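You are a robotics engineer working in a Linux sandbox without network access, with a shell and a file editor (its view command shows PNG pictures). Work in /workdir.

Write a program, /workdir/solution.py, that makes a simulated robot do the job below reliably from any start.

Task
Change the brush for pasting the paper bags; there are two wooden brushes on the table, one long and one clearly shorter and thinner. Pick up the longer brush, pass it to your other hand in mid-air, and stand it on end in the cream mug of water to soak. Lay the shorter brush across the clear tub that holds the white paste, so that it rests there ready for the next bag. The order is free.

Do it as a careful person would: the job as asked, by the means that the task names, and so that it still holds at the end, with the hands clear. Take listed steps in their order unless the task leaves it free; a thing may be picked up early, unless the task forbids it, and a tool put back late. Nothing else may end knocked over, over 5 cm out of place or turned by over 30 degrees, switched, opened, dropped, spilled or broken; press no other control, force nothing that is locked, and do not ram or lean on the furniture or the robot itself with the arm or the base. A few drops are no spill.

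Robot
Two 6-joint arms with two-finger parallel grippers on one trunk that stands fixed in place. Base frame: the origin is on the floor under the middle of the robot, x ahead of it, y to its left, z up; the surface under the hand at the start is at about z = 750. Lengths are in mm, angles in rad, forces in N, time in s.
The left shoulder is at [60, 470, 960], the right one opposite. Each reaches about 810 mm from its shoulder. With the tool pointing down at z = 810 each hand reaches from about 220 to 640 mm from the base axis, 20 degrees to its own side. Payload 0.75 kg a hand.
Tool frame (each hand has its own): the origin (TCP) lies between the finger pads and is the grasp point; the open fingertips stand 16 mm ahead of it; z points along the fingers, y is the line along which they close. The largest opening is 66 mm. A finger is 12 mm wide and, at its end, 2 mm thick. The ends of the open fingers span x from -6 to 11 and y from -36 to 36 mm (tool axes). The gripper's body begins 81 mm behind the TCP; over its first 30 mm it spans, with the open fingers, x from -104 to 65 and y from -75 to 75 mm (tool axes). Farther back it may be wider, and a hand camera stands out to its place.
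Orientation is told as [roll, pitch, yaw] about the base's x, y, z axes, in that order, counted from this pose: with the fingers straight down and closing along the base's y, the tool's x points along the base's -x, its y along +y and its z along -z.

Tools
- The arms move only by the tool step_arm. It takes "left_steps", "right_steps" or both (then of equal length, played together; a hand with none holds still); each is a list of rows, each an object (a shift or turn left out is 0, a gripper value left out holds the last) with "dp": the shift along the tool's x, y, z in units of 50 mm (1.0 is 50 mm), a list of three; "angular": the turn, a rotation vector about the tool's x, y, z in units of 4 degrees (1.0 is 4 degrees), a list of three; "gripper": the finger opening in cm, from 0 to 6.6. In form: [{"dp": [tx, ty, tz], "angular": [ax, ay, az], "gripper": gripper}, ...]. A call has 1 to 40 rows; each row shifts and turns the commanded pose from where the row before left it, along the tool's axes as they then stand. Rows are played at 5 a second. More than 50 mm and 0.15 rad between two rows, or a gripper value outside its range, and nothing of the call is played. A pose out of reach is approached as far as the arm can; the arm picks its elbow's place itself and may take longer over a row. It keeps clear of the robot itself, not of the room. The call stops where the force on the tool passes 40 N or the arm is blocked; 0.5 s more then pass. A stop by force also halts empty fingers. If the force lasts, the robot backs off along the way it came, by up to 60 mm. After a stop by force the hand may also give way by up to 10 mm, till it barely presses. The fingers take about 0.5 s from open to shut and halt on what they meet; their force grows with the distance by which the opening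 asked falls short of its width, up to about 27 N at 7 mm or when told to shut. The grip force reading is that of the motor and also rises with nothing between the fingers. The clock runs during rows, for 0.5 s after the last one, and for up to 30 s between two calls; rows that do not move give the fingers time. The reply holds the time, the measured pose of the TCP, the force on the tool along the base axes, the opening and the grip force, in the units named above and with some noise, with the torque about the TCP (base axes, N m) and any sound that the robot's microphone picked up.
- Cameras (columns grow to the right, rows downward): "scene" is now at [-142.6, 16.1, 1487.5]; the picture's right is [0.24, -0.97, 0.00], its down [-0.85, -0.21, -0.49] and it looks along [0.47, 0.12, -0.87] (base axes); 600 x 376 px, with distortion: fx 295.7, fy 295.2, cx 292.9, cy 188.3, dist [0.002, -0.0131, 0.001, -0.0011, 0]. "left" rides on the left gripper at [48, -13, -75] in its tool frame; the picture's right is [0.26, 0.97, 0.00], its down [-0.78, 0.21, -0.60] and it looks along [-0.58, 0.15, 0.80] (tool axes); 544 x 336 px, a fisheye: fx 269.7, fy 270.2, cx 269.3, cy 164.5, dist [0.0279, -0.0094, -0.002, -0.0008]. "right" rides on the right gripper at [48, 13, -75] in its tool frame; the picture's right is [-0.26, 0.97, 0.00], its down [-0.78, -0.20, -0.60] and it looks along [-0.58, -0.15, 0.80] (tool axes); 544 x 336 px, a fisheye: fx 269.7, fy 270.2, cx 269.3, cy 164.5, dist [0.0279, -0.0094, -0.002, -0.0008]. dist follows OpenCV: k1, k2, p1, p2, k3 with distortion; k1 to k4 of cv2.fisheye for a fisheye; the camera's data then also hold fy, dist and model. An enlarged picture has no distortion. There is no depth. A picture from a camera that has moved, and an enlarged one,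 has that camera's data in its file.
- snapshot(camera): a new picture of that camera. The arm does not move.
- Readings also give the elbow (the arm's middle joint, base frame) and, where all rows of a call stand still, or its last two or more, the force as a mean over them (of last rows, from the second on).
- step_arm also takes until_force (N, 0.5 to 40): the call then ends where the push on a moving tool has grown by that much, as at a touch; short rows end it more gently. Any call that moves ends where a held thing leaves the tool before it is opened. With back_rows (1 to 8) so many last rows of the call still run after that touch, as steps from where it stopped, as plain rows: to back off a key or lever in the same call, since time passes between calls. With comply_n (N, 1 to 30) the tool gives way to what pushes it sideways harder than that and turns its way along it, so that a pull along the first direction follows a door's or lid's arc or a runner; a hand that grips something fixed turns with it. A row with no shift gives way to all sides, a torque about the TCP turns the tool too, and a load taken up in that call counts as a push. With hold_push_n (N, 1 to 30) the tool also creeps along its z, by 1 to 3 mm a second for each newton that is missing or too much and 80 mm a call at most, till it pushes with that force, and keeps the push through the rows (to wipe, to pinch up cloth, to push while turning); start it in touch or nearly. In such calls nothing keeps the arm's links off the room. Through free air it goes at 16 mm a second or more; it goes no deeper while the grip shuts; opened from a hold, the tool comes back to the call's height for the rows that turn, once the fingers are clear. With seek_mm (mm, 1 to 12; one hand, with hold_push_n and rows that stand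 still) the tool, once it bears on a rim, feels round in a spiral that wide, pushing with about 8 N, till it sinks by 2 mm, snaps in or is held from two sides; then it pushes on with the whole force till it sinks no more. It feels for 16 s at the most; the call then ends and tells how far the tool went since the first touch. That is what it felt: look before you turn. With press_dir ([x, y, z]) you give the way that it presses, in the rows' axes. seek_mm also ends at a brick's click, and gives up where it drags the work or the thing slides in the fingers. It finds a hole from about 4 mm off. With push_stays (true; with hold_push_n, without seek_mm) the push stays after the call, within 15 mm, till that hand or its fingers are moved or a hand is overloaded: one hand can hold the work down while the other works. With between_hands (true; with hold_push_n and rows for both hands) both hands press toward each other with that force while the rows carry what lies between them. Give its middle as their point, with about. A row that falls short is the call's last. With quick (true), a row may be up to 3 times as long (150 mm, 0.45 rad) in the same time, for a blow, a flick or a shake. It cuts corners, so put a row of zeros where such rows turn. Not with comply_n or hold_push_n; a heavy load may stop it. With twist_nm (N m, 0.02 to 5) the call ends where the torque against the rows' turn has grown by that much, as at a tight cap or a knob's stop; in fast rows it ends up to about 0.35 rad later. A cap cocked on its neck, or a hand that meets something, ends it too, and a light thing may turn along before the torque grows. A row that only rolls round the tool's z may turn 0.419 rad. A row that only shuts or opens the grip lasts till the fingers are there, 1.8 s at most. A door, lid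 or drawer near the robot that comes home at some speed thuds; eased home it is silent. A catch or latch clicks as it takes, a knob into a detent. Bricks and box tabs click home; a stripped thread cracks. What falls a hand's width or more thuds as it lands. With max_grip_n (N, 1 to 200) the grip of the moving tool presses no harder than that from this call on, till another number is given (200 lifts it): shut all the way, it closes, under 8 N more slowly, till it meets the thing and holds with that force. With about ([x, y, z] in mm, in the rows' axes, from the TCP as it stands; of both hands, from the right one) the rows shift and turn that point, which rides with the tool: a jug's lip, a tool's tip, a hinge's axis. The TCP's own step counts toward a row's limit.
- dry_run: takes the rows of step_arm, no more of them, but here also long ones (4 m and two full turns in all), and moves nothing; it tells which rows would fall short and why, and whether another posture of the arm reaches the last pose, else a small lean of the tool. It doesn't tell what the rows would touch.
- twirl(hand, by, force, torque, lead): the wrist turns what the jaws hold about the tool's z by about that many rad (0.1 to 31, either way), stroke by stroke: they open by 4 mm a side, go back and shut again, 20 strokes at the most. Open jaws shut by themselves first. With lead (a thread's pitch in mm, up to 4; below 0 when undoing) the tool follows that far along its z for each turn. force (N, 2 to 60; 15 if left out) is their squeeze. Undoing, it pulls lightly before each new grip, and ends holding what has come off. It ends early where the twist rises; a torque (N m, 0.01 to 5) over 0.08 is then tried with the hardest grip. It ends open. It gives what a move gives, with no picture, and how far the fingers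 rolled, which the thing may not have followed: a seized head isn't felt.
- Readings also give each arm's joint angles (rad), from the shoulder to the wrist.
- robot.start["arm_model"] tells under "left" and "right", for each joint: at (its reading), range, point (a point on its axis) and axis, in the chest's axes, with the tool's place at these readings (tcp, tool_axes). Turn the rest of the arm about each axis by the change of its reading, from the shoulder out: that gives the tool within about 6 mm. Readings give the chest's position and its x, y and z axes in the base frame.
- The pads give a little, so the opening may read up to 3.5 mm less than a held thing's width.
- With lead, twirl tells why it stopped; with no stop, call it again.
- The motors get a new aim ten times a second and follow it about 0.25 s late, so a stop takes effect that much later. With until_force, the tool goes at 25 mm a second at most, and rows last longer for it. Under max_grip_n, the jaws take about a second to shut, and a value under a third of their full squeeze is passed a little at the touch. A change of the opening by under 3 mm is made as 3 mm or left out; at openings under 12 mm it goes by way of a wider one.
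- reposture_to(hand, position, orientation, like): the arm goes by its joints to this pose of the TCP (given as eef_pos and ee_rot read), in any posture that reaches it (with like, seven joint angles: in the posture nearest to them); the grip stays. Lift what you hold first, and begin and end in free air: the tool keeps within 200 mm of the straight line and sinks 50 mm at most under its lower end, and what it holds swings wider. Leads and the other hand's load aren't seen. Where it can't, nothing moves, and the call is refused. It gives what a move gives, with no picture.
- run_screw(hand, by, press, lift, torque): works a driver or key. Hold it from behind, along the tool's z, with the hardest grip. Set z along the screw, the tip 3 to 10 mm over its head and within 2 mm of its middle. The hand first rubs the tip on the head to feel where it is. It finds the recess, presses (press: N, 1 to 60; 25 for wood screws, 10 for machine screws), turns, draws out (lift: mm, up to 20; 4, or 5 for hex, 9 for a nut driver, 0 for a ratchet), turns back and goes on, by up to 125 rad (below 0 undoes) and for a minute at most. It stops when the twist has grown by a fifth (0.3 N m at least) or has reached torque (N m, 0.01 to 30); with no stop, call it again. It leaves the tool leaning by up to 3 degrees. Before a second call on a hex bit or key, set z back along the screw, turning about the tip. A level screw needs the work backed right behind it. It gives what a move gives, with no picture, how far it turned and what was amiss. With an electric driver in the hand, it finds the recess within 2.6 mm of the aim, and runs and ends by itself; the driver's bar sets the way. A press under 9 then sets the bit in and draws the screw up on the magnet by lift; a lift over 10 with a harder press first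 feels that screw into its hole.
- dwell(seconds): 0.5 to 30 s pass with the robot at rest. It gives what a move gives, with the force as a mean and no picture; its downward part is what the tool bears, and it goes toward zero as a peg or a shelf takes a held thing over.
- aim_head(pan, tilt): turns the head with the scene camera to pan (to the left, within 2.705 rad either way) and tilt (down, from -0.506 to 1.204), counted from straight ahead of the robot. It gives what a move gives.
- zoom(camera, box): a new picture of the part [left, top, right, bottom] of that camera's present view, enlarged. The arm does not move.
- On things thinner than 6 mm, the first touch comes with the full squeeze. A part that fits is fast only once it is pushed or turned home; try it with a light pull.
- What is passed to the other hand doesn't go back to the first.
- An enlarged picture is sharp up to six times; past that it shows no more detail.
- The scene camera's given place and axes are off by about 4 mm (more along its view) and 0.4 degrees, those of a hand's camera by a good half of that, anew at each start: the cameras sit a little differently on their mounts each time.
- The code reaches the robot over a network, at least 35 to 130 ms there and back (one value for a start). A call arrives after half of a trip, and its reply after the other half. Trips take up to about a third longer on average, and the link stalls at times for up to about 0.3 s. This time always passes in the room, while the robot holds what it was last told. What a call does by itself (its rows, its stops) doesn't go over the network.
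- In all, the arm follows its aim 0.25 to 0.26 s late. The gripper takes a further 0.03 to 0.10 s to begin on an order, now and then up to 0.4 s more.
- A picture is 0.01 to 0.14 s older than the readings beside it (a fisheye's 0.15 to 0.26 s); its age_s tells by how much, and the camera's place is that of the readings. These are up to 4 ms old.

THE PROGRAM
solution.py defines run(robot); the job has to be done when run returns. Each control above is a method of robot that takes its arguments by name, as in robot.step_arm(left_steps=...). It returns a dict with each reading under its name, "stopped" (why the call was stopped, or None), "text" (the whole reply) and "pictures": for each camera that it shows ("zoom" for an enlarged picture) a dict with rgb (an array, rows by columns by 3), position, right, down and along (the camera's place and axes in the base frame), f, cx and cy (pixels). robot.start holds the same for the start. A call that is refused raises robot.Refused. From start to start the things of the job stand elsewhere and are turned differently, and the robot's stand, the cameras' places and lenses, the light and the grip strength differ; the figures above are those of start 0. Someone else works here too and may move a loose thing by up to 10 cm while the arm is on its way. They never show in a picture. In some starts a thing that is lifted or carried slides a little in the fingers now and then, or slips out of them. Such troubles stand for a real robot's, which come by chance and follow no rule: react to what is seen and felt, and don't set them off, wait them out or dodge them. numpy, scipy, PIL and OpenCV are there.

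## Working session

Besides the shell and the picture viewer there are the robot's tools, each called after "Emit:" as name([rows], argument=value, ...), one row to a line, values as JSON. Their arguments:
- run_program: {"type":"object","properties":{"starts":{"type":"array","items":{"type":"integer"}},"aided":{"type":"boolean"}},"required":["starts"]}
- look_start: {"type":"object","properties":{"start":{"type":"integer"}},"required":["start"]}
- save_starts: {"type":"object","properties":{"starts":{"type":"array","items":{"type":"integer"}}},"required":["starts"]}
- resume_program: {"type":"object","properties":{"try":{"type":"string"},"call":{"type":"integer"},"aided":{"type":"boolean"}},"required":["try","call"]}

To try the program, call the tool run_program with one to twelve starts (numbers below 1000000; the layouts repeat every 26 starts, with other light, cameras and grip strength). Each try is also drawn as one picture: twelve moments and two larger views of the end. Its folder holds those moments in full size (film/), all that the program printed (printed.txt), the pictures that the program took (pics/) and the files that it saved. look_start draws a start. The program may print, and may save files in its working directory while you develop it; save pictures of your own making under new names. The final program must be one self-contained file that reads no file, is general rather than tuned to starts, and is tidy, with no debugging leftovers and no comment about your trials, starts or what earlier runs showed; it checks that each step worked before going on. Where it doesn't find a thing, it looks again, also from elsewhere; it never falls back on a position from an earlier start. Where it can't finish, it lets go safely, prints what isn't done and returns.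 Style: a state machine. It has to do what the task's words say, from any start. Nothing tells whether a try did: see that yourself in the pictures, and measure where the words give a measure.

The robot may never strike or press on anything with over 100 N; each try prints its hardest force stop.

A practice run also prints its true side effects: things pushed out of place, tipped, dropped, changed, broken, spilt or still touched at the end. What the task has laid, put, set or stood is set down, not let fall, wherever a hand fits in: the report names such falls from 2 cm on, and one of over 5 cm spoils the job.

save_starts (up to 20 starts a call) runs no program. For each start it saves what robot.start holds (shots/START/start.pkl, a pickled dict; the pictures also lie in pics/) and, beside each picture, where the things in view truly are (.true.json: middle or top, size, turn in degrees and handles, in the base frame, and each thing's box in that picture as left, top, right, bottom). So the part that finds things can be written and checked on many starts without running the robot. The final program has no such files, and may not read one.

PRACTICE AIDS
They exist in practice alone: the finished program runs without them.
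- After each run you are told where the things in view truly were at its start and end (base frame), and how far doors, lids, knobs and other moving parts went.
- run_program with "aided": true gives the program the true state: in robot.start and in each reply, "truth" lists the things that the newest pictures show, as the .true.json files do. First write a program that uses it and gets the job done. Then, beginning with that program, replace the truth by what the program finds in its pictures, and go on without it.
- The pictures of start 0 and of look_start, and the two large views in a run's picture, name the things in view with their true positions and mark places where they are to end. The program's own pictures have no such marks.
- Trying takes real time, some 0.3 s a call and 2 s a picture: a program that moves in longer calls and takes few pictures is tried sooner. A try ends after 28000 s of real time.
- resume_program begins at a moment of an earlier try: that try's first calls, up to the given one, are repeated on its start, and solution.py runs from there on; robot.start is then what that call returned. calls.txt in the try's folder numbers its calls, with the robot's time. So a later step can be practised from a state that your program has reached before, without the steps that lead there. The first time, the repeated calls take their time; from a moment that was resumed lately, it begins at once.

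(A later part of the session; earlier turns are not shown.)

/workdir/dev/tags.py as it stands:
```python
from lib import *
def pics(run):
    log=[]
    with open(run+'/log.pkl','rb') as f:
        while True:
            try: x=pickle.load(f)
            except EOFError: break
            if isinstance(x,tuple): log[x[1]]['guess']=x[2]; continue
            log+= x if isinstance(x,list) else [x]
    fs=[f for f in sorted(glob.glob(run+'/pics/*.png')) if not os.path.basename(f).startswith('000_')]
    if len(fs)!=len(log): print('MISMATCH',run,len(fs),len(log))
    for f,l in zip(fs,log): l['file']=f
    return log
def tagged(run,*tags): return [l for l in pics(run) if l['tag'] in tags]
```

Emit:
run_program(starts=[1,2,6,9,19,24], aided=true)

```text
start 1: the program ran to its end; ended at 144 s after 86 calls; force stops 0; side effects: none; picture: runs/019_start1/film.png
truly, at the start (base frame, mm): paste brush middle [364.0, 63.0, 811.0], turned 64.0 degrees; mug middle [392.0, -180.0, 797.0], turned -157.0 degrees; narrow brush middle [255.0, -31.0, 755.0], turned 99.0 degrees; paste tub middle [379.0, 64.0, 778.0], turned -81.0 degrees; starch paste middle [374.0, 77.0, 769.0]; bone folder middle [392.0, -289.0, 753.0], turned -18.0 degrees; half-made paper bag middle [318.0, 358.0, 754.0]; card mat middle [325.0, 362.0, 750.0], its own corners [[188.0, 591.0, 750.0], [176.0, 138.0, 750.0], [459.0, 151.0, 750.0], [475.0, 568.0, 750.0]], 100% lying open; cardboard former middle [403.0, 359.0, 753.0], turned -90.0 degrees; paper sheet under the former middle [316.0, 392.0, 751.0], its own corners [[163.0, 618.0, 750.0], [174.0, 149.0, 751.0], [469.0, 189.0, 751.0], [458.0, 610.0, 750.0]], 100% lying open; spare blank middle [631.0, -134.0, 751.0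], its own corners [[501.0, 78.0, 751.0], [496.0, -342.0, 751.0], [761.0, -345.0, 751.0], [766.0, 75.0, 751.0]], 100% lying open; spare blank middle [633.0, -137.0, 752.0], its own corners [[505.0, 75.0, 752.0], [496.0, -345.0, 752.0], [761.0, -350.0, 752.0], [770.0, 70.0, 752.0]], 100% lying open; spare blank middle [633.0, -135.0, 750.0], its own corners [[506.0, 78.0, 750.0], [496.0, -342.0, 750.0], [761.0, -348.0, 751.0], [771.0, 71.0, 750.0]], 100% lying open; spare blank middle [634.0, -128.0, 751.0], its own corners [[499.0, 81.0, 751.0], [504.0, -339.0, 751.0], [769.0, -336.0, 751.0], [764.0, 84.0, 751.0]], 100% lying open; spare blank middle [639.0, -128.0, 751.0], its own corners [[503.0, 80.0, 751.0], [510.0, -340.0, 751.0], [775.0, -335.0, 751.0], [768.0, 85.0, 751.0]], 100% lying open; spare blank middle [637.0, -140.0, 750.0], its own corners [[500.0, 67.0, 750.0], [511.0, -353.0, 750.0], [775.0, -346.0, 750.0], [764.0, 74.0, 750.0]], 100% lying open
truly, at the end (base frame, mm): paste brush middle [422.0, -238.0, 903.0], turned 104.0 degrees; mug middle [392.0, -180.0, 797.0], turned -156.0 degrees; narrow brush middle [368.0, 54.0, 810.0], turned 22.0 degrees; paste tub middle [379.0, 63.0, 778.0], turned -81.0 degrees; paper sheet under the former middle [316.0, 392.0, 751.0], its own corners [[163.0, 618.0, 750.0], [174.0, 149.0, 751.0], [469.0, 189.0, 751.0], [458.0, 610.0, 750.0]], 100% lying open; half-made paper bag middle [318.0, 358.0, 754.0]; card mat middle [325.0, 362.0, 750.0], its own corners [[188.0, 591.0, 750.0], [176.0, 138.0, 750.0], [459.0, 151.0, 750.0], [475.0, 568.0, 750.0]], 100% lying open; cardboard former middle [403.0, 359.0, 753.0], turned -90.0 degrees; bone folder middle [392.0, -289.0, 753.0], turned -18.0 degrees; paper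 bag middle [425.0, 711.0, 752.0]; paper bag middle [450.0, 750.0, 782.0]; paper bag middle [442.0, 755.0, 778.0]; paper bag middle [428.0, 758.0, 775.0]; paper bag middle [429.0, 753.0, 771.0]; paper bag middle [428.0, 750.0, 768.0]; paper bag middle [423.0, 749.0, 764.0]
Done.

start 2: the program ran to its end; ended at 153 s after 90 calls; force stops 0; side effects: none; picture: runs/019_start2/film.png
truly, at the start (base frame, mm): paste brush middle [414.0, 163.0, 811.0], turned 64.0 degrees; mug middle [424.0, -69.0, 797.0], turned 30.0 degrees; narrow brush middle [243.0, 45.0, 755.0], turned -113.0 degrees; paste tub middle [429.0, 163.0, 778.0], turned -81.0 degrees; starch paste middle [424.0, 177.0, 769.0]; bone folder middle [442.0, -189.0, 753.0], turned -18.0 degrees; half-made paper bag middle [368.0, 458.0, 754.0]; card mat middle [375.0, 462.0, 750.0], its own corners [[238.0, 691.0, 750.0], [226.0, 238.0, 750.0], [509.0, 251.0, 750.0], [525.0, 668.0, 750.0]], 100% lying open; cardboard former middle [453.0, 459.0, 753.0], turned -90.0 degrees; paper sheet under the former middle [366.0, 492.0, 751.0], its own corners [[213.0, 718.0, 750.0], [224.0, 249.0, 751.0], [519.0, 289.0, 751.0], [508.0, 710.0, 750.0]], 100% lying open; spare blank middle [681.0, -34.0, 751.0], its own corners [[551.0, 178.0, 751.0], [546.0, -242.0, 751.0], [811.0, -245.0, 751.0], [816.0, 175.0, 751.0]], 100% lying open; spare blank middle [683.0, -38.0, 752.0], its own corners [[555.0, 175.0, 752.0], [546.0, -245.0, 752.0], [811.0, -250.0, 752.0], [820.0, 170.0, 752.0]], 100% lying open; spare blank middle [683.0, -35.0, 750.0], its own corners [[556.0, 178.0, 750.0], [546.0, -242.0, 750.0], [811.0, -249.0, 751.0], [821.0, 171.0, 750.0]], 100% lying open; spare blank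 middle [684.0, -28.0, 751.0], its own corners [[549.0, 181.0, 751.0], [554.0, -239.0, 751.0], [819.0, -237.0, 751.0], [814.0, 183.0, 751.0]], 100% lying open; spare blank middle [687.0, -40.0, 750.0], its own corners [[550.0, 166.0, 750.0], [560.0, -253.0, 750.0], [825.0, -247.0, 750.0], [814.0, 173.0, 750.0]], 100% lying open; spare blank middle [689.0, -28.0, 751.0], its own corners [[553.0, 180.0, 751.0], [560.0, -240.0, 751.0], [825.0, -236.0, 751.0], [818.0, 184.0, 751.0]], 100% lying open
truly, at the end (base frame, mm): paste brush middle [470.0, -100.0, 898.0], turned 160.0 degrees; mug middle [424.0, -69.0, 797.0], turned 30.0 degrees; narrow brush middle [425.0, 163.0, 810.0], turned -7.0 degrees; paste tub middle [429.0, 164.0, 778.0], turned -81.0 degrees; half-made paper bag middle [368.0, 458.0, 754.0]; paper sheet under the former middle [366.0, 492.0, 751.0], its own corners [[213.0, 718.0, 750.0], [224.0, 249.0, 751.0], [519.0, 289.0, 751.0], [508.0, 710.0, 750.0]], 100% lying open; card mat middle [375.0, 462.0, 750.0], its own corners [[238.0, 691.0, 750.0], [226.0, 238.0, 750.0], [509.0, 251.0, 750.0], [525.0, 668.0, 750.0]], 100% lying open; cardboard former middle [453.0, 459.0, 753.0], turned -90.0 degrees; starch paste middle [434.0, 159.0, 772.0]
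Done.

start 6: the program ran to its end; ended at 145 s after 88 calls; force stops 0; side effects: none; picture: runs/019_start6/film.png
truly, at the start (base frame, mm): paste brush middle [414.0, 163.0, 811.0], turned 64.0 degrees; mug middle [440.0, -48.0, 797.0], turned -90.0 degrees; narrow brush middle [238.0, 90.0, 755.0], turned -76.0 degrees; paste tub middle [429.0, 163.0, 778.0], turned -81.0 degrees; starch paste middle [424.0, 177.0, 769.0]; bone folder middle [442.0, -189.0, 753.0], turned -18.0 degrees; half-made paper bag middle [368.0, 458.0, 754.0]; card mat middle [375.0, 462.0, 750.0], its own corners [[238.0, 691.0, 750.0], [226.0, 238.0, 750.0], [509.0, 251.0, 750.0], [525.0, 668.0, 750.0]], 100% lying open; paper sheet under the former middle [366.0, 492.0, 751.0], its own corners [[213.0, 718.0, 750.0], [224.0, 249.0, 751.0], [519.0, 289.0, 751.0], [508.0, 710.0, 750.0]], 100% lying open; cardboard former middle [453.0, 459.0, 753.0], turned -90.0 degrees
truly, at the end (base frame, mm): paste brush middle [497.0, -60.0, 898.0], turned 155.0 degrees; mug middle [440.0, -48.0, 797.0], turned -90.0 degrees; narrow brush middle [409.0, 161.0, 810.0], turned 10.0 degrees; paste tub middle [428.0, 164.0, 778.0], turned -81.0 degrees; half-made paper bag middle [368.0, 458.0, 754.0]; paper sheet under the former middle [366.0, 492.0, 751.0], its own corners [[213.0, 718.0, 750.0], [224.0, 249.0, 751.0], [519.0, 289.0, 751.0], [508.0, 710.0, 750.0]], 100% lying open; card mat middle [375.0, 462.0, 750.0], its own corners [[238.0, 691.0, 750.0], [226.0, 238.0, 750.0], [509.0, 251.0, 750.0], [525.0, 668.0, 750.0]], 100% lying open; cardboard former middle [453.0, 459.0, 753.0], turned -90.0 degrees; starch paste middle [424.0, 176.0, 769.0]
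Done.

start 9: the program ran to its end; ended at 154 s after 93 calls; force stops 0; side effects: none; picture: runs/019_start9/film.png
truly, at the start (base frame, mm): paste brush middle [408.0, -178.0, 811.0], turned 19.0 degrees; mug middle [258.0, -360.0, 797.0], turned -135.0 degrees; narrow brush middle [257.0, -181.0, 755.0], turned 50.0 degrees; paste tub middle [419.0, -188.0, 778.0], turned -126.0 degrees; bone folder middle [179.0, -446.0, 753.0], turned -63.0 degrees
truly, at the end (base frame, mm): paste brush middle [292.0, -408.0, 898.0], turned 111.0 degrees; mug middle [258.0, -360.0, 797.0], turned -135.0 degrees; narrow brush middle [412.0, -186.0, 810.0], turned -36.0 degrees; paste tub middle [419.0, -187.0, 778.0], turned -126.0 degrees; spare blank middle [456.0, -509.0, 752.0], its own corners [[516.0, -268.0, 752.0], [213.0, -559.0, 752.0], [397.0, -750.0, 752.0], [700.0, -460.0, 752.0]], 100% lying open; spare blank middle [458.0, -506.0, 751.0], its own corners [[516.0, -264.0, 751.0], [215.0, -557.0, 751.0], [400.0, -747.0, 751.0], [701.0, -454.0, 751.0]], 100% lying open; spare blank middle [458.0, -508.0, 750.0], its own corners [[519.0, -267.0, 750.0], [215.0, -557.0, 750.0], [398.0, -749.0, 751.0], [702.0, -459.0, 750.0]], 100% lying open; spare blank middle [458.0, -514.0, 750.0], its own corners [[506.0, -271.0, 750.0], [217.0, -575.0, 750.0], [409.0, -758.0, 750.0], [699.0, -453.0, 750.0]], 100% lying open; spare blank middle [464.0, -503.0, 751.0], its own corners [[516.0, -261.0, 751.0], [222.0, -561.0, 751.0], [412.0, -746.0, 751.0], [706.0, -446.0, 751.0]], 100% lying open; spare blank middle [468.0, -507.0, 751.0], its own corners [[518.0, -264.0, 751.0], [226.0, -566.0, 751.0], [417.0, -750.0, 751.0], [709.0, -448.0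, 751.0]], 100% lying open; bone folder middle [179.0, -446.0, 753.0], turned -63.0 degrees; starch paste middle [425.0, -172.0, 770.0]
Done.

start 19: the program ran to its end; ended at 171 s after 112 calls; force stops 0; side effects: none; picture: runs/019_start19/film.png
truly, at the start (base frame, mm): paste brush middle [364.0, 163.0, 811.0], turned 64.0 degrees; mug middle [379.0, -80.0, 797.0], turned -177.0 degrees; narrow brush middle [216.0, -20.0, 755.0], turned -78.0 degrees; paste tub middle [379.0, 164.0, 778.0], turned -81.0 degrees; starch paste middle [374.0, 177.0, 769.0]; bone folder middle [392.0, -189.0, 753.0], turned -18.0 degrees; cardboard former middle [403.0, 459.0, 753.0], turned -90.0 degrees; half-made paper bag middle [318.0, 458.0, 754.0]; card mat middle [325.0, 462.0, 750.0], its own corners [[188.0, 691.0, 750.0], [176.0, 238.0, 750.0], [459.0, 251.0, 750.0], [475.0, 668.0, 750.0]], 100% lying open; paper sheet under the former middle [316.0, 492.0, 751.0], its own corners [[163.0, 718.0, 750.0], [174.0, 249.0, 751.0], [469.0, 289.0, 751.0], [458.0, 710.0, 750.0]], 100% lying open; small paper sheet middle [681.0, 273.0, 751.0], its own corners [[605.0, 342.0, 751.0], [598.0, 212.0, 751.0], [758.0, 203.0, 751.0], [765.0, 333.0, 751.0]], 100% lying open; small paper sheet middle [683.0, 274.0, 751.0], its own corners [[603.0, 339.0, 751.0], [604.0, 209.0, 751.0], [764.0, 210.0, 751.0], [763.0, 340.0, 751.0]], 100% lying open; small paper sheet middle [685.0, 277.0, 751.0], its own corners [[604.0, 340.0, 751.0], [606.0, 210.0, 751.0], [766.0, 213.0, 751.0], [764.0, 343.0, 751.0]], 100% lying open; small paper sheet middle [688.0, 269.0, 750.0], its own corners [[610.0, 337.0, 750.0], [606.0, 207.0, 750.0], [765.0, 202.0, 750.0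], [770.0, 332.0, 750.0]], 100% lying open; small paper sheet middle [689.0, 276.0, 750.0], its own corners [[606.0, 337.0, 750.0], [612.0, 207.0, 750.0], [772.0, 215.0, 750.0], [765.0, 345.0, 750.0]], 100% lying open; spare blank middle [631.0, -34.0, 751.0], its own corners [[501.0, 178.0, 751.0], [496.0, -242.0, 751.0], [761.0, -245.0, 751.0], [766.0, 175.0, 751.0]], 100% lying open
truly, at the end (base frame, mm): paste brush middle [453.0, -114.0, 903.0], turned 149.0 degrees; mug middle [379.0, -80.0, 797.0], turned -177.0 degrees; narrow brush middle [363.0, 164.0, 810.0], turned 9.0 degrees; paste tub middle [378.0, 164.0, 778.0], turned -81.0 degrees; half-made paper bag middle [318.0, 458.0, 754.0]; card mat middle [325.0, 462.0, 750.0], its own corners [[188.0, 691.0, 750.0], [176.0, 238.0, 750.0], [459.0, 251.0, 750.0], [475.0, 668.0, 750.0]], 100% lying open; paper sheet under the former middle [316.0, 492.0, 751.0], its own corners [[163.0, 718.0, 750.0], [174.0, 249.0, 751.0], [469.0, 289.0, 751.0], [458.0, 710.0, 750.0]], 100% lying open; cardboard former middle [403.0, 459.0, 753.0], turned -90.0 degrees; starch paste middle [377.0, 173.0, 770.0]; bone folder middle [392.0, -189.0, 753.0], turned -18.0 degrees
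pick_narrow: the narrow brush is no longer where it was
Done.

start 24: the program ran to its end; ended at 277 s after 175 calls; force stops 3, the hardest at 40 N; side effects: none; picture: runs/019_start24/film.png
truly, at the start (base frame, mm): paste brush middle [614.0, 163.0, 811.0], turned 64.0 degrees; mug middle [639.0, -74.0, 797.0], turned 169.0 degrees; narrow brush middle [463.0, -25.0, 755.0], turned 58.0 degrees; paste tub middle [629.0, 163.0, 778.0], turned -81.0 degrees; bone folder middle [642.0, -189.0, 753.0], turned -18.0 degrees
truly, at the end (base frame, mm): paste brush middle [692.0, -131.0, 898.0], turned 125.0 degrees; mug middle [639.0, -74.0, 797.0], turned 169.0 degrees; narrow brush middle [603.0, 162.0, 810.0], turned 40.0 degrees; paste tub middle [629.0, 171.0, 778.0], turned -82.0 degrees; paper sheet under the former middle [567.0, 497.0, 751.0], its own corners [[413.0, 724.0, 750.0], [425.0, 255.0, 751.0], [720.0, 295.0, 751.0], [709.0, 716.0, 750.0]], 100% lying open; half-made paper bag middle [569.0, 464.0, 754.0]; card mat middle [575.0, 468.0, 750.0], its own corners [[438.0, 696.0, 750.0], [427.0, 244.0, 750.0], [710.0, 257.0, 750.0], [726.0, 674.0, 750.0]], 100% lying open
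pick_narrow: the left hand's camera does not find the narrow brush
pick_narrow: the left arm stopped: stopped in row 6 (left hand): the force on the tool passed its limit at 40 N (the readings are from after the stop); the commanded pose is now the measured one
pick_narrow: the left hand missed the narrow brush
pick_narrow: the left arm stopped: stopped in row 6 (left hand): the force on the tool passed its limit at 40 N (the readings are from after the stop); the commanded pose is now the measured one
pick_narrow: the left arm did not get where it was sent
recover: the left arm stopped: stopped in row 3 (left hand): the force on the tool passed its limit at 40 N (the readings are from after the stop); the commanded pose is now the measured one
lay_narrow: the tub is no longer where it was
Done.
```

```bash
cd /workdir && grep -h TIPERR runs/019_start*/dbg.txt; echo; awk '/STATE pick_narrow/{f=1} f' runs/019_start24/dbg.txt | cut -c1-220 | head -150
```

```text
  TIPERR [-2.8  4.7  9.5] true [ 15.9 -16.4 112.3]
  TIPERR [-2.9  3.4  9.9] true [ 7.2 -6.9 10.2]
  TIPERR [ 6.2  1.4 -0.4] true [ -0.8   9.1 -87.8]
  TIPERR [5.2 0.  2.3] true [ 19.1 -10.  112.9]
  TIPERR [0.2 1.1 4.4] true [ 0.8  2.4 18.8]
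  TIPERR [-3.5  1.1  7.4] true [-10.9   8.2 -88.8]
  TIPERR [-3.2 -0.5  5.7] true [  9.3 -10.3  88.1]
  TIPERR [-3.3  0.2  6.7] true [-0.2  0.6 16.2]
  TIPERR [-1.2  0.7  5.3] true [-15.    7.1 -88.3]
  TIPERR [ 7.   1.  -0.7] true [-8.5  7.9 57.3]
  TIPERR [1.4 2.8 4. ] true [-7.8 -2.8 22.8]
  TIPERR [-4.5  4.5  0.7] true [-11.5  12.9 -88.7]
  TIPERR [-1.3  2.   1.1] true [-4.2 -9.8 67.1]
  TIPERR [0.2 2.  1.8] true [-2.8 -2.4 20.7]
  TIPERR [3.5 1.7 2.2] true [-20.4   3.  -87.8]
  TIPERR [-2.   1.1  9.2] true [  7.9 -12.2  73.1]
  TIPERR [ 1.3 -0.8  7.7] true [-1.  -1.  13.1]
  TIPERR [ 0.  -0.2  6.5] true [-16.2   3.  -87.4]

STATE pick_narrow t98 cpu16
  plan left cost 2.9+3.3 s 135 z [ 0.1 -0.4 -0.9]
      t108 l n2 p[ 337.9  474.1 1083.7] q[  2 -16 102  -2  93   3] F[ 1 -1 -1] w37.4 g0.0 
      t112 l n18 p[453.4  29.7 842.1] q[-45  43  69 -13  50 -93] F[-16  16   2] w37.4 g0.1 
      t113 l n5 p[455.1  15.7 824.5] q[-45  47  65 -14  51 -94] F[-18  18   1] w37.4 g0.1 
    pic#22 left
  TROUBLE the left hand's camera does not find the narrow brush
STATE recover t113 cpu17
      t115 l n5 p[448.9  20.6 817.6] q[-45  47  66 -15  51 -94] F[ 18 -19  -6] w37.4 g0.0 
STATE survey t115 cpu17
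      t119 l n19 p[ 340.4  473.8 1080.4] q[  3 -15 103  -2  92   2] F[14 -1  6] w37.4 g0.1 
    pic#23 zoom
    pic#24 zoom
    pic#25 zoom
    pic#26 zoom
    mug share 0.96 ring 0.95
    tub score 0.86 paste 0.84 35319
    standing score 1.00 towards 303 veer 0 lean 34
    handle 0 narrow brush n58 whole[1 1] tufts[1.  0.1] misfit 40.5 bias -0.15 mid[ 444.9 -121.   755. ] yaw-134.3 el0.0
    handle 0 narrow brush n58 whole[1 1] tufts[0.1 1. ] misfit 3.7 bias -0.30 mid[488.9 -75.9 755. ] yaw45.7 el0.0
  mug [646.8 -69.4 845. ] 10 TRUE [639.0, -74.0, 797.0] yaw169.0 foot750.0
  tub [617.9 170.8 806. ] 99 TRUE [629.0, 163.0, 778.0] yaw-81.0 foot750.0
  long mid[ 681.6 -123.1  898.4] yaw123.0 el-56.0 TRUE [692.0, -131.0, 898.0] yaw125.0 el55 foot754.0
  narrow mid[488.9 -75.9 755. ] yaw45.7 el0.0 TRUE [498.0, -81.0, 755.0] yaw46.0 el2 foot745.0
STATE pick_narrow t119 cpu22
  plan left cost 11.9+3.6 s 135 z [ 0.4 -0.4 -0.8]
      t127 l n2 p[ 338.8  474.4 1079.8] q[  3 -16 103  -2  92   3] F[10 -1  2] w37.4 g0.0 
      t132 l n20 p[458.6 -21.  834.6] q[ -53   44   73   13   28 -108] F[-10  13   4] w37.4 g0.0 
      t133 l n5 p[464.1 -36.4 815.8] q[ -53   48   69   11   28 -107] F[-13  19   4] w37.4 g0.0 
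    pic#27 left
    measure n28 whole[0 1] misfit 4.3 bias -0.05 d [-3.6 11.6 10. ] a [-0.3 -2.6]
  standoff 65.0 error [  3.6 -12.6   9.9] moved [  8.4 -13.3  -1.3]
      t135 l n5 p[472.5 -51.2 815.3] q[ -53   52   62   10   30 -106] F[-15  22   3] w37.4 g0.1 
    pic#28 left
    measure n33 whole[0 1] misfit 3.0 bias 0.11 d [-2.3 -0.8 -2.4] a [ 0.4 -0.5]
  standoff 65.0 error [ 1.3  1.2 -2.5] moved [  5.3 -13.6   0.1]
      t137 l n6 p[483.  -67.7 787.3] q[ -53   60   52    9   33 -104] F[-18  23   5] w37.4 g0.0 
      t138 l n4 p[484.6 -66.3 786. ] q[ -53   60   52    9   33 -105] F[-17  21   6] w37.4 g0.1 
    pic#29 left
    measure n34 whole[0 1] misfit 2.7 bias 0.11 d [-3.8 -0.3 -5.1] a [-0.1 -0.2]
  standoff 28 error [-0.8 -0.2 -5.6] moved [  2.7 -11.5   4.1]
      t140 l n6 p[498.1 -79.8 777.2] q[ -53   65   43    9   35 -104] F[-2  2  1] w37.4 g0.0 stopped in row 6 (left hand): the force on the tool passed its limit at 40 N (the readings are from after the stop); the comman
   TEXT time: 140.3 | left_eef_pos: [498.1, -79.8, 777.2] | left_ee_rot: [-0.653, 0.004, 0.796] | left_ft_force: [-1.8, 2.5, 0.9] | left_wrist_torque: [-0.2, -0.18, -0.08] | left_width: 37.4 | left_grasp_force: 0.0 | lef
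  TROUBLE the left arm stopped: stopped in row 6 (left hand): the force on the tool passed its limit at 40 N (the readings are from after the stop); the commanded pose is now the measured one
STATE recover t140 cpu23
      t143 l n9 p[463.6 -41.6 812.4] q[ -53   50   66   11   30 -107] F[ 16 -21  -6] w37.4 g0.0 
STATE survey t143 cpu23
      t148 l n21 p[ 342.4  475.2 1080.4] q[  3 -15 102  -3  92   3] F[14  0  5] w37.4 g0.0 
    pic#30 zoom
    pic#31 zoom
    pic#32 zoom
    pic#33 zoom
    mug share 0.94 ring 0.94
    tub score 0.86 paste 0.84 35670
    standing score 1.00 towards 303 veer 0 lean 34
    handle 0 narrow brush n58 whole[1 1] tufts[1.  0.1] misfit 40.2 bias -0.15 mid[ 444.9 -120.5  755. ] yaw-135.0 el0.0
    handle 0 narrow brush n58 whole[1 1] tufts[0.1 1. ] misfit 3.2 bias -0.30 mid[489.5 -75.9 755. ] yaw45.0 el0.0
  mug [646.8 -69.5 845. ] 10 TRUE [639.0, -74.0, 797.0] yaw169.0 foot750.0
  tub [617.9 170.8 806. ] 99 TRUE [629.0, 163.0, 778.0] yaw-81.0 foot750.0
  long mid[ 681.7 -123.1  898.4] yaw123.0 el-56.0 TRUE [692.0, -131.0, 898.0] yaw125.0 el55 foot754.0
  narrow mid[489.5 -75.9 755. ] yaw45.0 el0.0 TRUE [498.0, -81.0, 755.0] yaw46.0 el2 foot745.0
STATE pick_narrow t148 cpu27
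  plan left cost 11.9+3.6 s 135 z [ 0.4 -0.4 -0.8]
      t155 l n2 p[ 340.9  475.5 1079.8] q[  3 -15 102  -3  93   3] F[10 -1  2] w37.4 g0.2 
      t159 l n20 p[459.7 -19.6 832.7] q[ -53   44   73   12   28 -106] F[-12  17   4] w37.4 g0.0 
      t161 l n5 p[466.7 -38.1 817.7] q[ -53   49   68   10   28 -105] F[-14  19   5] w37.4 g0.1 
    pic#34 left
    measure n29 whole[0 1] misfit 3.5 bias -0.01 d [-4.3 10.9  8.5] a [-0.8 -1.8]
  standoff 65.0 error [ 3.9 -8.7  8.5] moved [  6.8 -12.8  -0.4]
      t162 l n4 p[471.8 -50.8 816.5] q[ -53   52   62   10   30 -106] F[-15  23   4] w37.4 g0.1 
    pic#35 left
    measure n33 whole[0 1] misfit 1.4 bias 0.10 d [-2.1 -0.3 -2.3] a [0.2 0. ]
  standoff 65.0 error [ 0.8  1.  -2.2] moved [  4.1 -13.3   1.2]
      t164 l n6 p[483.5 -68.4 786.6] q[ -53   60   52    8   33 -104] F[-17  22   5] w37.4 g0.2 
      t166 l n4 p[484.6 -65.6 784.6] q[ -53   60   52    8   33 -104] F[  9 -12   1] w37.4 g0.0 
      t167 l n4 p[486.  -62.4 780.5] q[ -53   60   53    9   32 -105] F[ 12 -13  -2] w37.4 g0.2 
      t168 l n4 p[483.8 -61.6 779.8] q[ -53   60   53    8   33 -104] F[-1  0 -3] w37.4 g0.1 
    pic#36 left
    measure n32 whole[0 1] misfit 6.0 bias 0.11 d [-3.3 -0.6 -3.5] a [ 0.  -2.3]
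  standoff 28 error [ 1.9 -6.8 -8.1] moved [  2.1 -11.7   3.8]
      t170 l n4 p[483.2 -62.9 782. ] q[ -53   60   53    9   33 -105] F[ 20 -27  -9] w37.4 g0.1 
      t171 l n4 p[482.4 -63.6 789.7] q[ -53   58   54    9   32 -105] F[ 17 -22  -9] w37.4 g0.1 
    pic#37 left
    measure n32 whole[0 1] misfit 3.6 bias 0.03 d [-1.3  0.3 -1.3] a [0.1 0.1]
  standoff 28 error [-0.4 -1.1 -1.4] moved [  1.7 -11.4   5. ]
      t173 l n7 p[494.7 -81.4 791.4] q[ -53   63   45    8   34 -104] F[-20  27   5] w37.4 g0.1 
    pic#38 left
    measure n35 whole[0 1] misfit 7.9 bias 0.03 d [-1.1 -0.1 -0.1] a [ 0.5 -0.4]
  standoff 0 error [-4.6 17.7 14.6] moved [  1.6 -11.3   5.1]
      t175 l n6 p[496. -80. 777.] q[ -53   65   43    8   35 -102] F[-22  27  11] w37.4 g0.1 
    pic#39 left
    measure n34 whole[0 1] misfit 16.1 bias 0.01 d [-1.  -0.1 -0.7] a [-0.1 -0.3]
  standoff 0 error [-2.3  8.8  2.7] moved [  1.2 -11.    5.6]
      t176 l n2 p[496.6 -79.1 772.3] q[ -53   66   43    8   35 -102] F[-1 -1  8] w0.0 g26.1 
  TROUBLE the left hand missed the narrow brush
STATE recover t176 cpu28
      t178 l n2 p[498.2 -80.5 777.6] q[ -53   65   43    7   34 -102] F[1 0 1] w37.7 g0.1 
      t180 l n10 p[459.3 -32.8 796.3] q[ -53   51   67   10   30 -106] F[ 17 -22  -7] w38.1 g0.1 
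STATE survey t180 cpu28
      t185 l n21 p[ 338.5  473.1 1081.9] q[  2 -16 102  -2  93   2] F[15 -1  5] w38.1 g0.0 
    pic#40 zoom
    pic#41 zoom
    pic#42 zoom
    pic#43 zoom
    mug share 0.97 ring 0.95
    tub score 0.86 paste 0.87 36215
    standing score 1.00 towards 303 veer 0 lean 34
    handle 0 narrow brush n58 whole[1 1] tufts[1.  0.1] misfit 40.7 bias -0.15 mid[ 451.9 -127.   755. ] yaw-136.0 el0.0
    handle 0 narrow brush n58 whole[1 1] tufts[0.1 1. ] misfit 3.6 bias -0.30 mid[497.2 -83.2 755. ] yaw44.0 el0.0
  mug [646.8 -69.4 845. ] 10 TRUE [639.0, -74.0, 797.0] yaw169.0 foot750.0
  tub [614.9 170.8 806. ] 99 TRUE [629.0, 163.0, 778.0] yaw-81.0 foot750.0
  long mid[ 681.6 -123.1  898.4] yaw123.0 el-56.0 TRUE [692.0, -131.0, 898.0] yaw125.0 el55 foot754.0
  narrow mid[497.2 -83.2 755. ] yaw44.0 el0.0 TRUE [506.0, -89.0, 755.0] yaw44.0 el2 foot745.0
STATE pick_narrow t185 cpu33
  plan left cost 14.2+3.8 s 145 z [ 0.4 -0.4 -0.8]
      t192 l n2 p[ 337.   473.4 1081.7] q[  2 -16 103  -2  93   2] F[8 0 0] w38.1 g0.1 
      t197 l n20 p[473.5 -23.7 834.2] q[ -51   46   69    8   29 -101] F[-11  15   4] w38.1 g0.1 
      t198 l n5 p[481.1 -38.6 817.3] q[ -51   51   64    6   29 -100] F[-16  20   4] w38.1 g0.1 
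    pic#44 left
    measure n26 whole[0 1] misfit 44.4 bias -0.03 d [-4.4 11.5  8.5] a [-0.4 -2.2]
  standoff 65.0 error [ 2.9 -9.9  8.4] moved [  6.7 -13.4  -0.1]
      t200 l n4 p[488.8 -48.2 816.6] q[ -51   53   59    6   32 -100] F[-16  22   3] w38.1 g0.1 
    pic#45 left
    measure n28 whole[0 1] misfit 2.8 bias 0.08 d [-2.1 -0.5 -1.3] a [ 0.4 -0.9]
  standoff 65.0 error [ 3.9  0.1 -0.7] moved [  4.4 -14.    0.6]
      t202 l n6 p[501.3 -67.2 786.5] q[-52  63  46   6  35 -99] F[-20  26   5] w38.1 g0.1 
    pic#46 left
    measure n30 whole[0 1] misfit 6.1 bias 0.11 d [-3.1 -0.5 -4.6] a [ 0.  -1.6]
  standoff 28 error [ 0.   1.  -5.9] moved [  1.9 -12.    4.1]
      t204 l n6 p[511.4 -80.8 777.2] q[-52  69  35   5  39 -98] F[ 2 -3  1] w38.1 g0.1 stopped in row 6 (left hand): the force on the tool passed its limit at 40 N (the readings are from after the stop); the commanded po
   TEXT time: 203.8 | left_eef_pos: [511.4, -80.8, 777.2] | left_ee_rot: [-0.644, 0.003, 0.764] | left_ft_force: [2.2, -3.4, 1.1] | left_wrist_torque: [-0.14, -0.18, -0.09] | left_width: 38.1 | left_grasp_force: 0.1 | le
  TROUBLE the left arm stopped: stopped in row 6 (left hand): the force on the tool passed its limit at 40 N (the readings are from after the stop); the commanded pose is now the measured one
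STATE recover t204 cpu33
      t206 l n9 p[477.9 -40.2 812.4] q[ -52   52   62    6   32 -100] F[ 19 -24  -7] w38.1 g0.1 
STATE survey t206 cpu33
      t211 l n21 p[ 338.7  473.5 1083.5] q[  3 -16 102  -3  93   2] F[14 -1  5] w38.1 g0.0 
    pic#47 zoom
    pic#48 zoom
    pic#49 zoom
    pic#50 zoom
    mug share 0.94 ring 0.94
    tub score 0.86 paste 0.85 36016
    standing score 1.00 towards 303 veer 0 lean 34
    handle 0 narrow brush n58 whole[1 1] tufts[1.  0.1] misfit 40.0 bias -0.16 mid[ 451.9 -127.   755. ] yaw-136.0 el0.0
    handle 0 narrow brush n58 whole[1 1] tufts[0.1 1. ] misfit 3.5 bias -0.29 mid[497.2 -83.2 755. ] yaw44.0 el0.0
  mug [646.8 -69.5 845. ] 10 TRUE [639.0, -74.0, 797.0] yaw169.0 foot750.0
  tub [617.9 170.8 806. ] 99 TRUE [629.0, 163.0, 778.0] yaw-81.0 foot750.0
  long mid[ 681.7 -123.1  898.4] yaw123.0 el-56.0 TRUE [692.0, -131.0, 898.0] yaw125.0 el55 foot754.0
  narrow mid[497.2 -83.2 755. ] yaw44.0 el0.0 TRUE [506.0, -89.0, 755.0] yaw44.0 el2 foot745.0
STATE pick_narrow t211 cpu38
```

View /workdir/runs/019_start24/film.png

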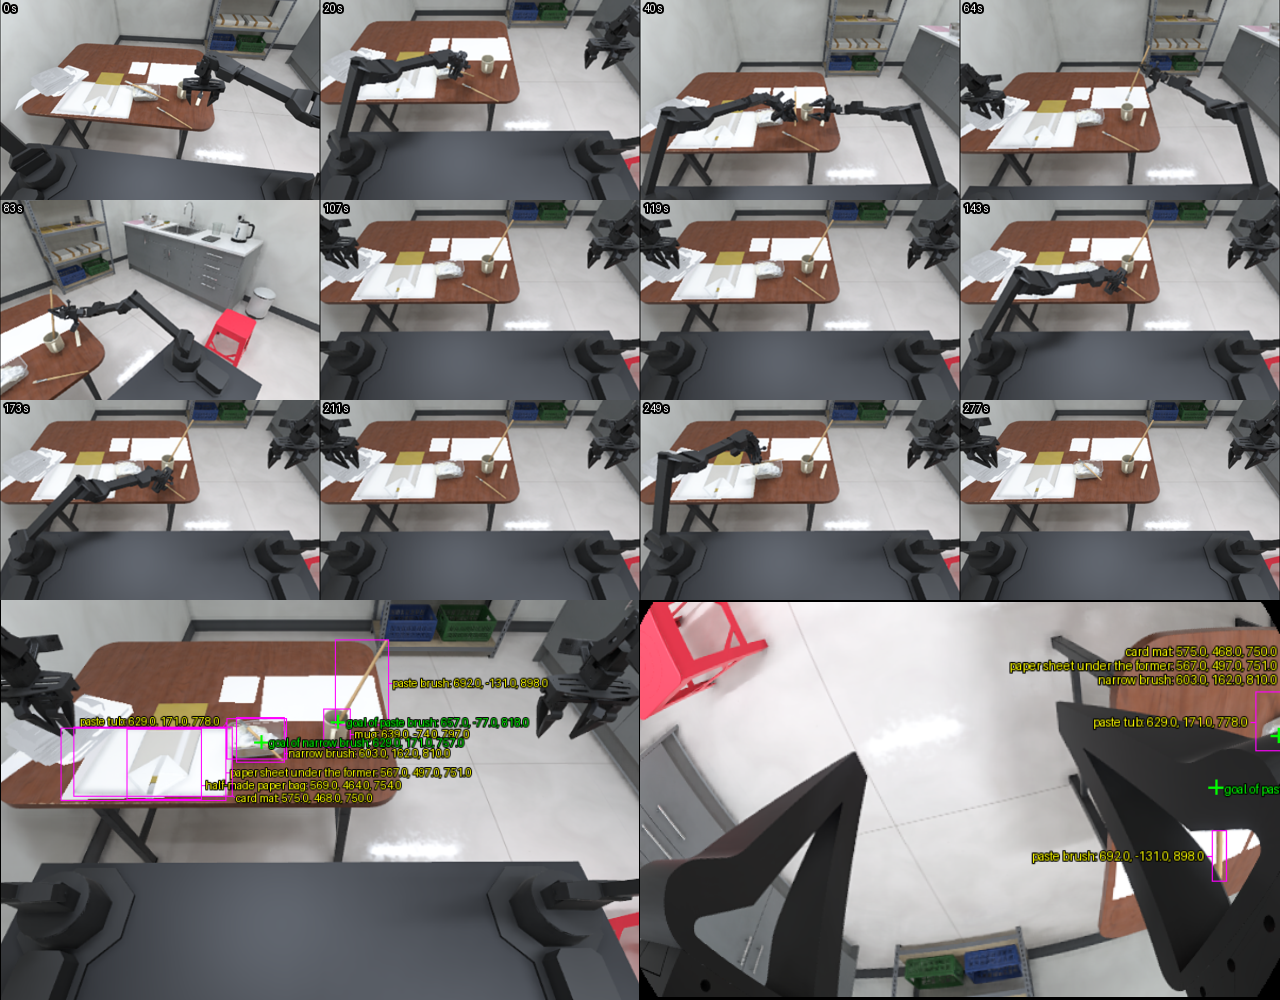

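```bash
cd /workdir && awk '/STATE pick_narrow t211/{f=1} f' runs/019_start24/dbg.txt | cut -c1-200 | grep -v 'pic#' | head -90
```

```text
STATE pick_narrow t211 cpu38
  plan left cost 14.2+3.8 s 145 z [ 0.4 -0.4 -0.8]
      t218 l n2 p[ 337.7  473.7 1083. ] q[  3 -16 103  -3  93   2] F[11 -1  3] w38.1 g0.0 
      t222 l n20 p[472.6 -22.3 829.9] q[ -51   46   70    8   29 -101] F[-14  18   4] w38.1 g0.0 
      t224 l n5 p[481.4 -38.5 818.7] q[ -51   50   64    6   29 -100] F[-3  5  4] w38.1 g0.0 
    measure n26 whole[0 1] misfit 38.5 bias -0.02 d [-4.6 11.7  8.1] a [-0.4 -2.1]
  standoff 65.0 error [ 3.3 -9.1  9.1] moved [  6.5 -13.4   0.3]
      t226 l n4 p[488.8 -48.5 815.5] q[-51  54  58   6  33 -99] F[-11  15   3] w38.1 g0.1 
    measure n28 whole[0 1] misfit 2.9 bias 0.08 d [-1.3 -0.7 -1.4] a [ 0.3 -1.2]
  standoff 65.0 error [ 3.1 -0.3 -2.2] moved [  4.6 -13.4   1. ]
      t227 l n6 p[500.7 -65.9 787.6] q[ -52   62   47    6   35 -100] F[-20  26   4] w38.1 g0.1 
    measure n30 whole[0 1] misfit 10.2 bias 0.10 d [-3.5 -0.3 -4.2] a [ 0.1 -1.3]
  standoff 28 error [-0.1  0.4 -4.2] moved [  2.5 -11.7   4.2]
      t229 l n6 p[511.8 -81.1 777.4] q[-52  69  35   5  39 -98] F[-23  28  14] w38.1 g0.0 
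    measure n31 whole[0 1] misfit 18.3 bias 0.03 d [-1.5  0.  -1.2] a [0.2 0.3]
  standoff 0 error [-2.6  9.5  3.3] moved [  2.  -11.3   5.2]
      t231 l n5 p[511.9 -81.3 777.1] q[-51  68  37   5  37 -98] F[-2  1 15] w37.4 g0.0 
    measure n31 whole[0 1] misfit 19.0 bias 0.04 d [-0.7 -0.1  0.3] a [ 0.1 -0.7]
  standoff 0 error [-2.7  9.5  3. ] moved [  2.1 -11.4   4.9]
      t232 l n2 p[510.4 -79.1 768.5] q[-51  69  37   5  37 -98] F[ 2 -5  9] w8.5 g32.6 
      t235 l n12 p[504.7 -70.  810. ] q[-51  65  34   4  48 -97] F[ 1 -2 -8] w8.5 g33.3 
  TROUBLE the left arm did not get where it was sent
STATE recover t235 cpu39
      t236 l n7 p[503.7 -69.3 824.2] q[-51  63  37   4  47 -97] F[-21  28   2] w8.5 g33.1 stopped in row 3 (left hand): the force on the tool passed its limit at 40 N (the readings are from after the 
   TEXT time: 236.3 | left_eef_pos: [503.7, -69.3, 824.2] | left_ee_rot: [-0.578, -0.004, 0.761] | left_ft_force: [-21.3, 28.0, 2.3] | left_wrist_torque: [-0.23, -0.25, 0.0] | left_width: 8.5 | left_g
  TROUBLE the left arm stopped: stopped in row 3 (left hand): the force on the tool passed its limit at 40 N (the readings are from after the stop); the commanded pose is now the measured one
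STATE recover t236 cpu39
STATE survey t236 cpu39
    mug share 0.48 ring 0.76
    tub score 0.55 paste 0.35 28306
  mug [646.7 -69.4 845. ] 6 TRUE [639.0, -74.0, 797.0] yaw169.0 foot750.0
  tub [584.9 191.8 806. ] 12 TRUE [629.0, 163.0, 778.0] yaw-81.0 foot750.0
  long mid[ 681.7 -123.1  898.4] yaw123.0 el-56.0 TRUE [692.0, -131.0, 898.0] yaw125.0 el55 foot754.0
  narrow None TRUE [502.0, -83.0, 809.0] yaw43.0 el2 foot800.0
STATE lay_narrow t236 cpu43
  plan cost 1.3 s 148 grip [147.2   0.   28.1] [-1.  -0.  -0.1]
      t246 l n17 p[578.5 201.6 890.9] q[ -29   41   61    6   64 -132] F[ 19 -12   1] w8.5 g33.3 
    tub score 0.70 paste 0.86 4074
    measure n45 whole[1 0] misfit 23.3 bias 0.23 d [14.9 -5.9  4.1] a [-2.2  1.4]
  held mid[580.  191.7 872.4] yaw103.6 el-1.5 TRUE [586.0, 188.0, 876.0] yaw99.0 el6 foot858.0
  TROUBLE the tub is no longer where it was
STATE recover t246 cpu44
STATE survey t246 cpu44
    mug share 0.96 ring 0.95
    tub score 0.75 paste 0.89 33889
  mug [646.8 -69.4 845. ] 10 TRUE [639.0, -74.0, 797.0] yaw169.0 foot750.0
  tub [614.9 178.3 806. ] 99 TRUE [629.0, 172.0, 778.0] yaw-82.0 foot750.0
  long mid[ 681.7 -123.1  898.4] yaw123.0 el-56.0 TRUE [692.0, -131.0, 898.0] yaw125.0 el55 foot754.0
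  narrow None TRUE [586.0, 188.0, 876.0] yaw99.0 el6 foot858.0
STATE lay_narrow t246 cpu48
  plan cost 3.1 s 148 grip [147.2   0.   28.1] [-1.  -0.  -0.1]
      t257 l n15 p[619.4 195.  916.8] q[-20  42  58 -24  58 -48] F[-18   6   0] w8.5 g33.8 
      t259 l n5 p[624.  194.6 888.9] q[-20  45  58 -24  55 -48] F[-24   8   0] w8.5 g33.1 
    tub score 0.82 paste 0.71 3514
    measure n56 whole[1 0] misfit 17.6 bias 0.39 d [17.8 -7.9 -1.2] a [0.6 1.8]
  held mid[617.8 190.6 874.1] yaw37.8 el-1.0 TRUE [617.0, 180.0, 877.0] yaw35.0 el6 foot859.0
  lay change [ -9.  -17.3   2.9] [ 0.3 -0.9 -1.1]
      t263 l n7 p[614.5 174.5 848. ] q[-22  47  63 -25  47 -48] F[0 0 5] w8.5 g32.7 
      t264 l n4 p[612.8 174.2 843.8] q[-22  47  63 -25  47 -48] F[ 5 -2  5] w8.5 g33.2 
      t266 l n8 p[611.9 173.5 823. ] q[-23  49  64 -26  45 -46] F[ 3 -1  6] w8.5 g33.0 
  lay error [-0.6 -1.9 -2.8]
    tub score 0.68 paste 0.36 3021
    measure n59 whole[1 0] misfit 24.3 bias 0.08 d [ 8.6 -8.4 -0.8] a [0.3 0.7]
  held mid[598.8 163.4 807.2] yaw39.7 el-0.1 TRUE [606.0, 159.0, 810.0] yaw39.0 el2 foot800.0
      t270 l n5 p[611.9 173.2 822.5] q[-23  49  64 -26  45 -46] F[ 6 -1  0] w24.5 g0.2 
      t272 l n10 p[605.9 177.5 864.1] q[-22  46  60 -22  54 -52] F[-2  0 -9] w24.5 g0.0 
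STATE survey t272 cpu49
      t276 l n16 p[ 337.9  470.2 1088.3] q[  1 -17 102  -2  92   1] F[15  0  6] w24.5 g0.1 
    mug share 0.94 ring 0.95
    tub score 0.82 paste 0.56 35011
    standing score 1.00 towards 303 veer 0 lean 34
    handle 0 narrow brush n63 whole[1 1] tufts[0.  0.6] misfit 9.1 bias -0.41 mid[591.  166.6 811. ] yaw40.4 el-0.0
  mug [646.9 -69.4 845. ] 10 TRUE [639.0, -74.0, 797.0] yaw169.0 foot750.0
  tub [615.2 177.6 806. ] 99 TRUE [629.0, 171.0, 778.0] yaw-82.0 foot750.0
  long mid[ 681.7 -123.1  898.4] yaw123.0 el-56.0 TRUE [692.0, -131.0, 898.0] yaw125.0 el55 foot754.0
  narrow mid[591.  166.6 811. ] yaw40.4 el-0.0 TRUE [603.0, 162.0, 810.0] yaw40.0 el1 foot803.0
```

```bash
cd /workdir && cat dev/plantest.py; cat dev/env.py; cat dev/ed.py; grep -h "plan " runs/019_start*/dbg.txt | cut -c1-80
```

```text
from env import *
for f in('d_rig','e_job'): exec(compile(open(f'/workdir/src/{f}.py').read(),f,'exec'))
class R:
    def __init__(s,n): s.start=pickle.load(open(f'/workdir/shots/{n}/start.pkl','rb'))
class E: eye=np.array([-133.5,0,1495.])
def job(n):
    j=Job(R(n)); j.eyes=E(); T=true_of(truth(n)); j.mug=place(T['mug']); j.tub=T['tub']
    j.handle_ways=np.array([axis_of(T['mug']),unit((j.mug-E.eye)*[1,1,0])]); j.lying={LONG:T['long'],NARROW:T['narrow']}; return j
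if __name__=='__main__':
  for n in range(26):
    j=job(n); t=time.time(); p,st=j.plan_long(); t1=time.time()-t
    del j.lying[LONG]
    o,k=plan_meeting(p.hand,p.grip,solve_joints(p.hand,p.pose),(place(j.tub)+j.mug)/2,j.obstacles())
    S=plan_stand(k.hand,k.grip,j.mug,j.obstacles(),solve_joints(k.hand,k.pose),j.room_for_narrow())
    j.standing=in_mug(j.mug,-unit(axis_of(S.pose@S.grip)*[1,1,0]),RESTING_LEAN)
    a,b=j.plan_narrow(); spot=np.array([225,(j.mug[1]+j.tub[1,3])/2,750]); L=min([plan_look(h,spot,j.obstacles()) for h in HANDS],key=lambda p:p.cost)
    el=lambda q:round(solve_joints(q.hand,q.pose)[2]/DEG)
    print(n,f'pick {p.hand[0]} {p.cost:.1f} s{held_at(p.grip):.0f} e{el(p)} meet {o.cost:.1f} e{el(o)},{el(k)} stand {S.cost:.1f} e{el(S)} narrow {a.hand[0]} {a.cost:.1f} s{held_at(a.grip):.0f} e{el(a)} lay {b.cost:.1f} e{el(b)} look {L.hand[0]} {L.cost:.1f} {t1:.1f}s {time.time()-t:.1f}s')
from tags import *
import time
np.set_printoptions(precision=1,suppress=True,linewidth=200)
for f in ('a_base','b_view','b_find','c_plan'):
    if os.path.exists(f'/workdir/src/{f}.py'): exec(compile(open(f'/workdir/src/{f}.py').read(),f,'exec'))
OLD=['/workdir/runs/'+r for r in ['007_start0','008_start3','008_start9','008_start12','008_start15','008_start19','008_start24']]
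def cast(run,cam): return colour_cast(load(f'{run}/pics/000_{cam}.png')['rgb'])
def view_of(run,l): return View(load(l['file']),cast(run,l.get('hand','scene')))
def survey_of(run): return View(stitched([load(l['file']) for l in tagged(run,'tile')]),cast(run,'scene'))
def true_of(things):
    T={t['name']:t for t in things}; o={}
    for n,k,key in(('paste brush',LONG,'long'),('narrow brush',NARROW,'narrow')):
        if n in T:
            u=heading(np.array(T[n]['yaw']*DEG)); o[key]=frame(np.array(T[n]['centre'])-u*k.length/2,u)
    if 'mug' in T:
        u=heading(np.array(T['mug']['yaw']*DEG)); c=np.array(T['mug']['centre'])-19*u; c[2]=MUG_RIM; o['mug']=frame(c,u,Z)
    if 'paste tub' in T:
        t=np.array(T['paste tub']['centre']); t[2]=TUB_RIM; o['tub']=frame(t,heading(np.array(T['paste tub']['yaw']*DEG)),Z)
    return o
def u8(a): return np.clip(a,0,255).astype(np.uint8)
def poly(im,v,P,col=(0,255,0)):
    p=v.pixels(np.array(P))
    if np.abs(p).max()<1e4: cv2.polylines(im,[np.int32(p*16)],False,col,1,cv2.LINE_AA,4)
def dbg(*a): print(*a,end=' ')
DBG={}
def dbg(*a): print(*a)
def dbg_brush(b, kind):
    u = axis_of(b)
    return f"mid{along(b, kind.length/2)} yaw{np.degrees(np.arctan2(u[1],u[0])):.1f} el{np.degrees(np.arcsin(u[2])):.1f}"
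def tcp_of(l,h=None):
    h=h or l['hand']; r=l['reading']
    return pose_of(Rotation.from_euler('xyz',r[h+'_ee_rot']).as_matrix()@TOOL_DOWN,r[h+'_eef_pos'])
def show_fit(v,kind,b,tr):
    im=u8(v.rgb).copy()
    if tr is not None:
        for p in v.pixels(tr.eye+tr.sides.reshape(-1,3)*100): cv2.circle(im,np.int32(p*16).tolist(),10,(0,0,255),-1,cv2.LINE_AA,4)
        for p,w in zip(v.pixels(v.eye+tr.ends*100),tr.whole): cv2.circle(im,np.int32(p).tolist(),5,(0,255,0) if w else (255,0,0),1)
    if b is not None: poly(im,v,along(b,np.linspace(0,kind.length,30)))
    return im
def dbg_guess(*a): pass
def sub(p, *pairs):
    p='/workdir/src/'+p; s=open(p).read()
    for a,b in pairs:
        assert s.count(a)==1, (p, s.count(a), a)
        s=s.replace(a,b)
    open(p,'w').write(s)
def block(p,start,end,new):
    p='/workdir/src/'+p; s=open(p).read(); a=s.index(start); b=s.index(end,a); open(p,'w').write(s[:a]+new+s[b:])
  plan left cost 1.2+0.0 s 45 z [ 0.1 -0.1 -1. ]
  plan cost 2.7 s 47
  plan cost 1.1 s 112
  plan left cost 1.9+0.9 s 135 z [-0.1 -0.3 -1. ]
  plan cost 0.9 s 146 grip [132.7  -0.   70.6] [-0.9 -0.  -0.4]
  plan left cost 1.0+0.0 s 45 z [ 0.  0. -1.]
  plan cost 3.0 s 48
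  plan cost 1.1 s 117
  plan left cost 1.5+1.0 s 135 z [-0.1 -0.  -1. ]
  plan left cost 1.1+1.0 s 135 z [ 0.1  0.  -1. ]
  plan cost 0.9 s 138 grip [137.6  -0.   20.1] [-1.  -0.  -0.1]
  plan left cost 1.0+0.0 s 45 z [ 0.  0. -1.]
  plan cost 3.1 s 46
  plan cost 1.1 s 100
  plan left cost 1.1+0.9 s 135 z [-0.1  0.  -1. ]
  plan cost 0.9 s 133 grip [132.8  -0.    8.1] [-1.  0.  0.]
  plan left cost 1.9+0.2 s 45 z [ 0.4 -0.2 -0.9]
  plan cost 3.0 s 47
  plan cost 1.2 s 113
  plan left cost 2.9+3.3 s 135 z [ 0.1 -0.4 -0.9]
  plan left cost 11.9+3.6 s 135 z [ 0.4 -0.4 -0.8]
  plan left cost 11.9+3.6 s 135 z [ 0.4 -0.4 -0.8]
  plan left cost 14.2+3.8 s 145 z [ 0.4 -0.4 -0.8]
  plan left cost 14.2+3.8 s 145 z [ 0.4 -0.4 -0.8]
  plan cost 1.3 s 148 grip [147.2   0.   28.1] [-1.  -0.  -0.1]
  plan cost 3.1 s 148 grip [147.2   0.   28.1] [-1.  -0.  -0.1]
  plan left cost 1.0+0.0 s 45 z [ 0.  0. -1.]
  plan cost 3.2 s 46
  plan cost 1.2 s 101
  plan left cost 1.1+0.9 s 135 z [-0.1 -0.  -1. ]
  plan cost 0.9 s 138 grip [137.7  -0.   18.2] [-1. -0. -0.]
  plan left cost 9.8+0.0 s 45 z [ 0.  -0.8 -0.5]
  plan cost 2.7 s 45
  plan cost 1.4 s 120
  plan right cost 1.0+0.9 s 135 z [ 0.  0. -1.]
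  plan cost 1.1 s 137 grip [137.2  -0.   15.7] [-1.   0.  -0.1]
```

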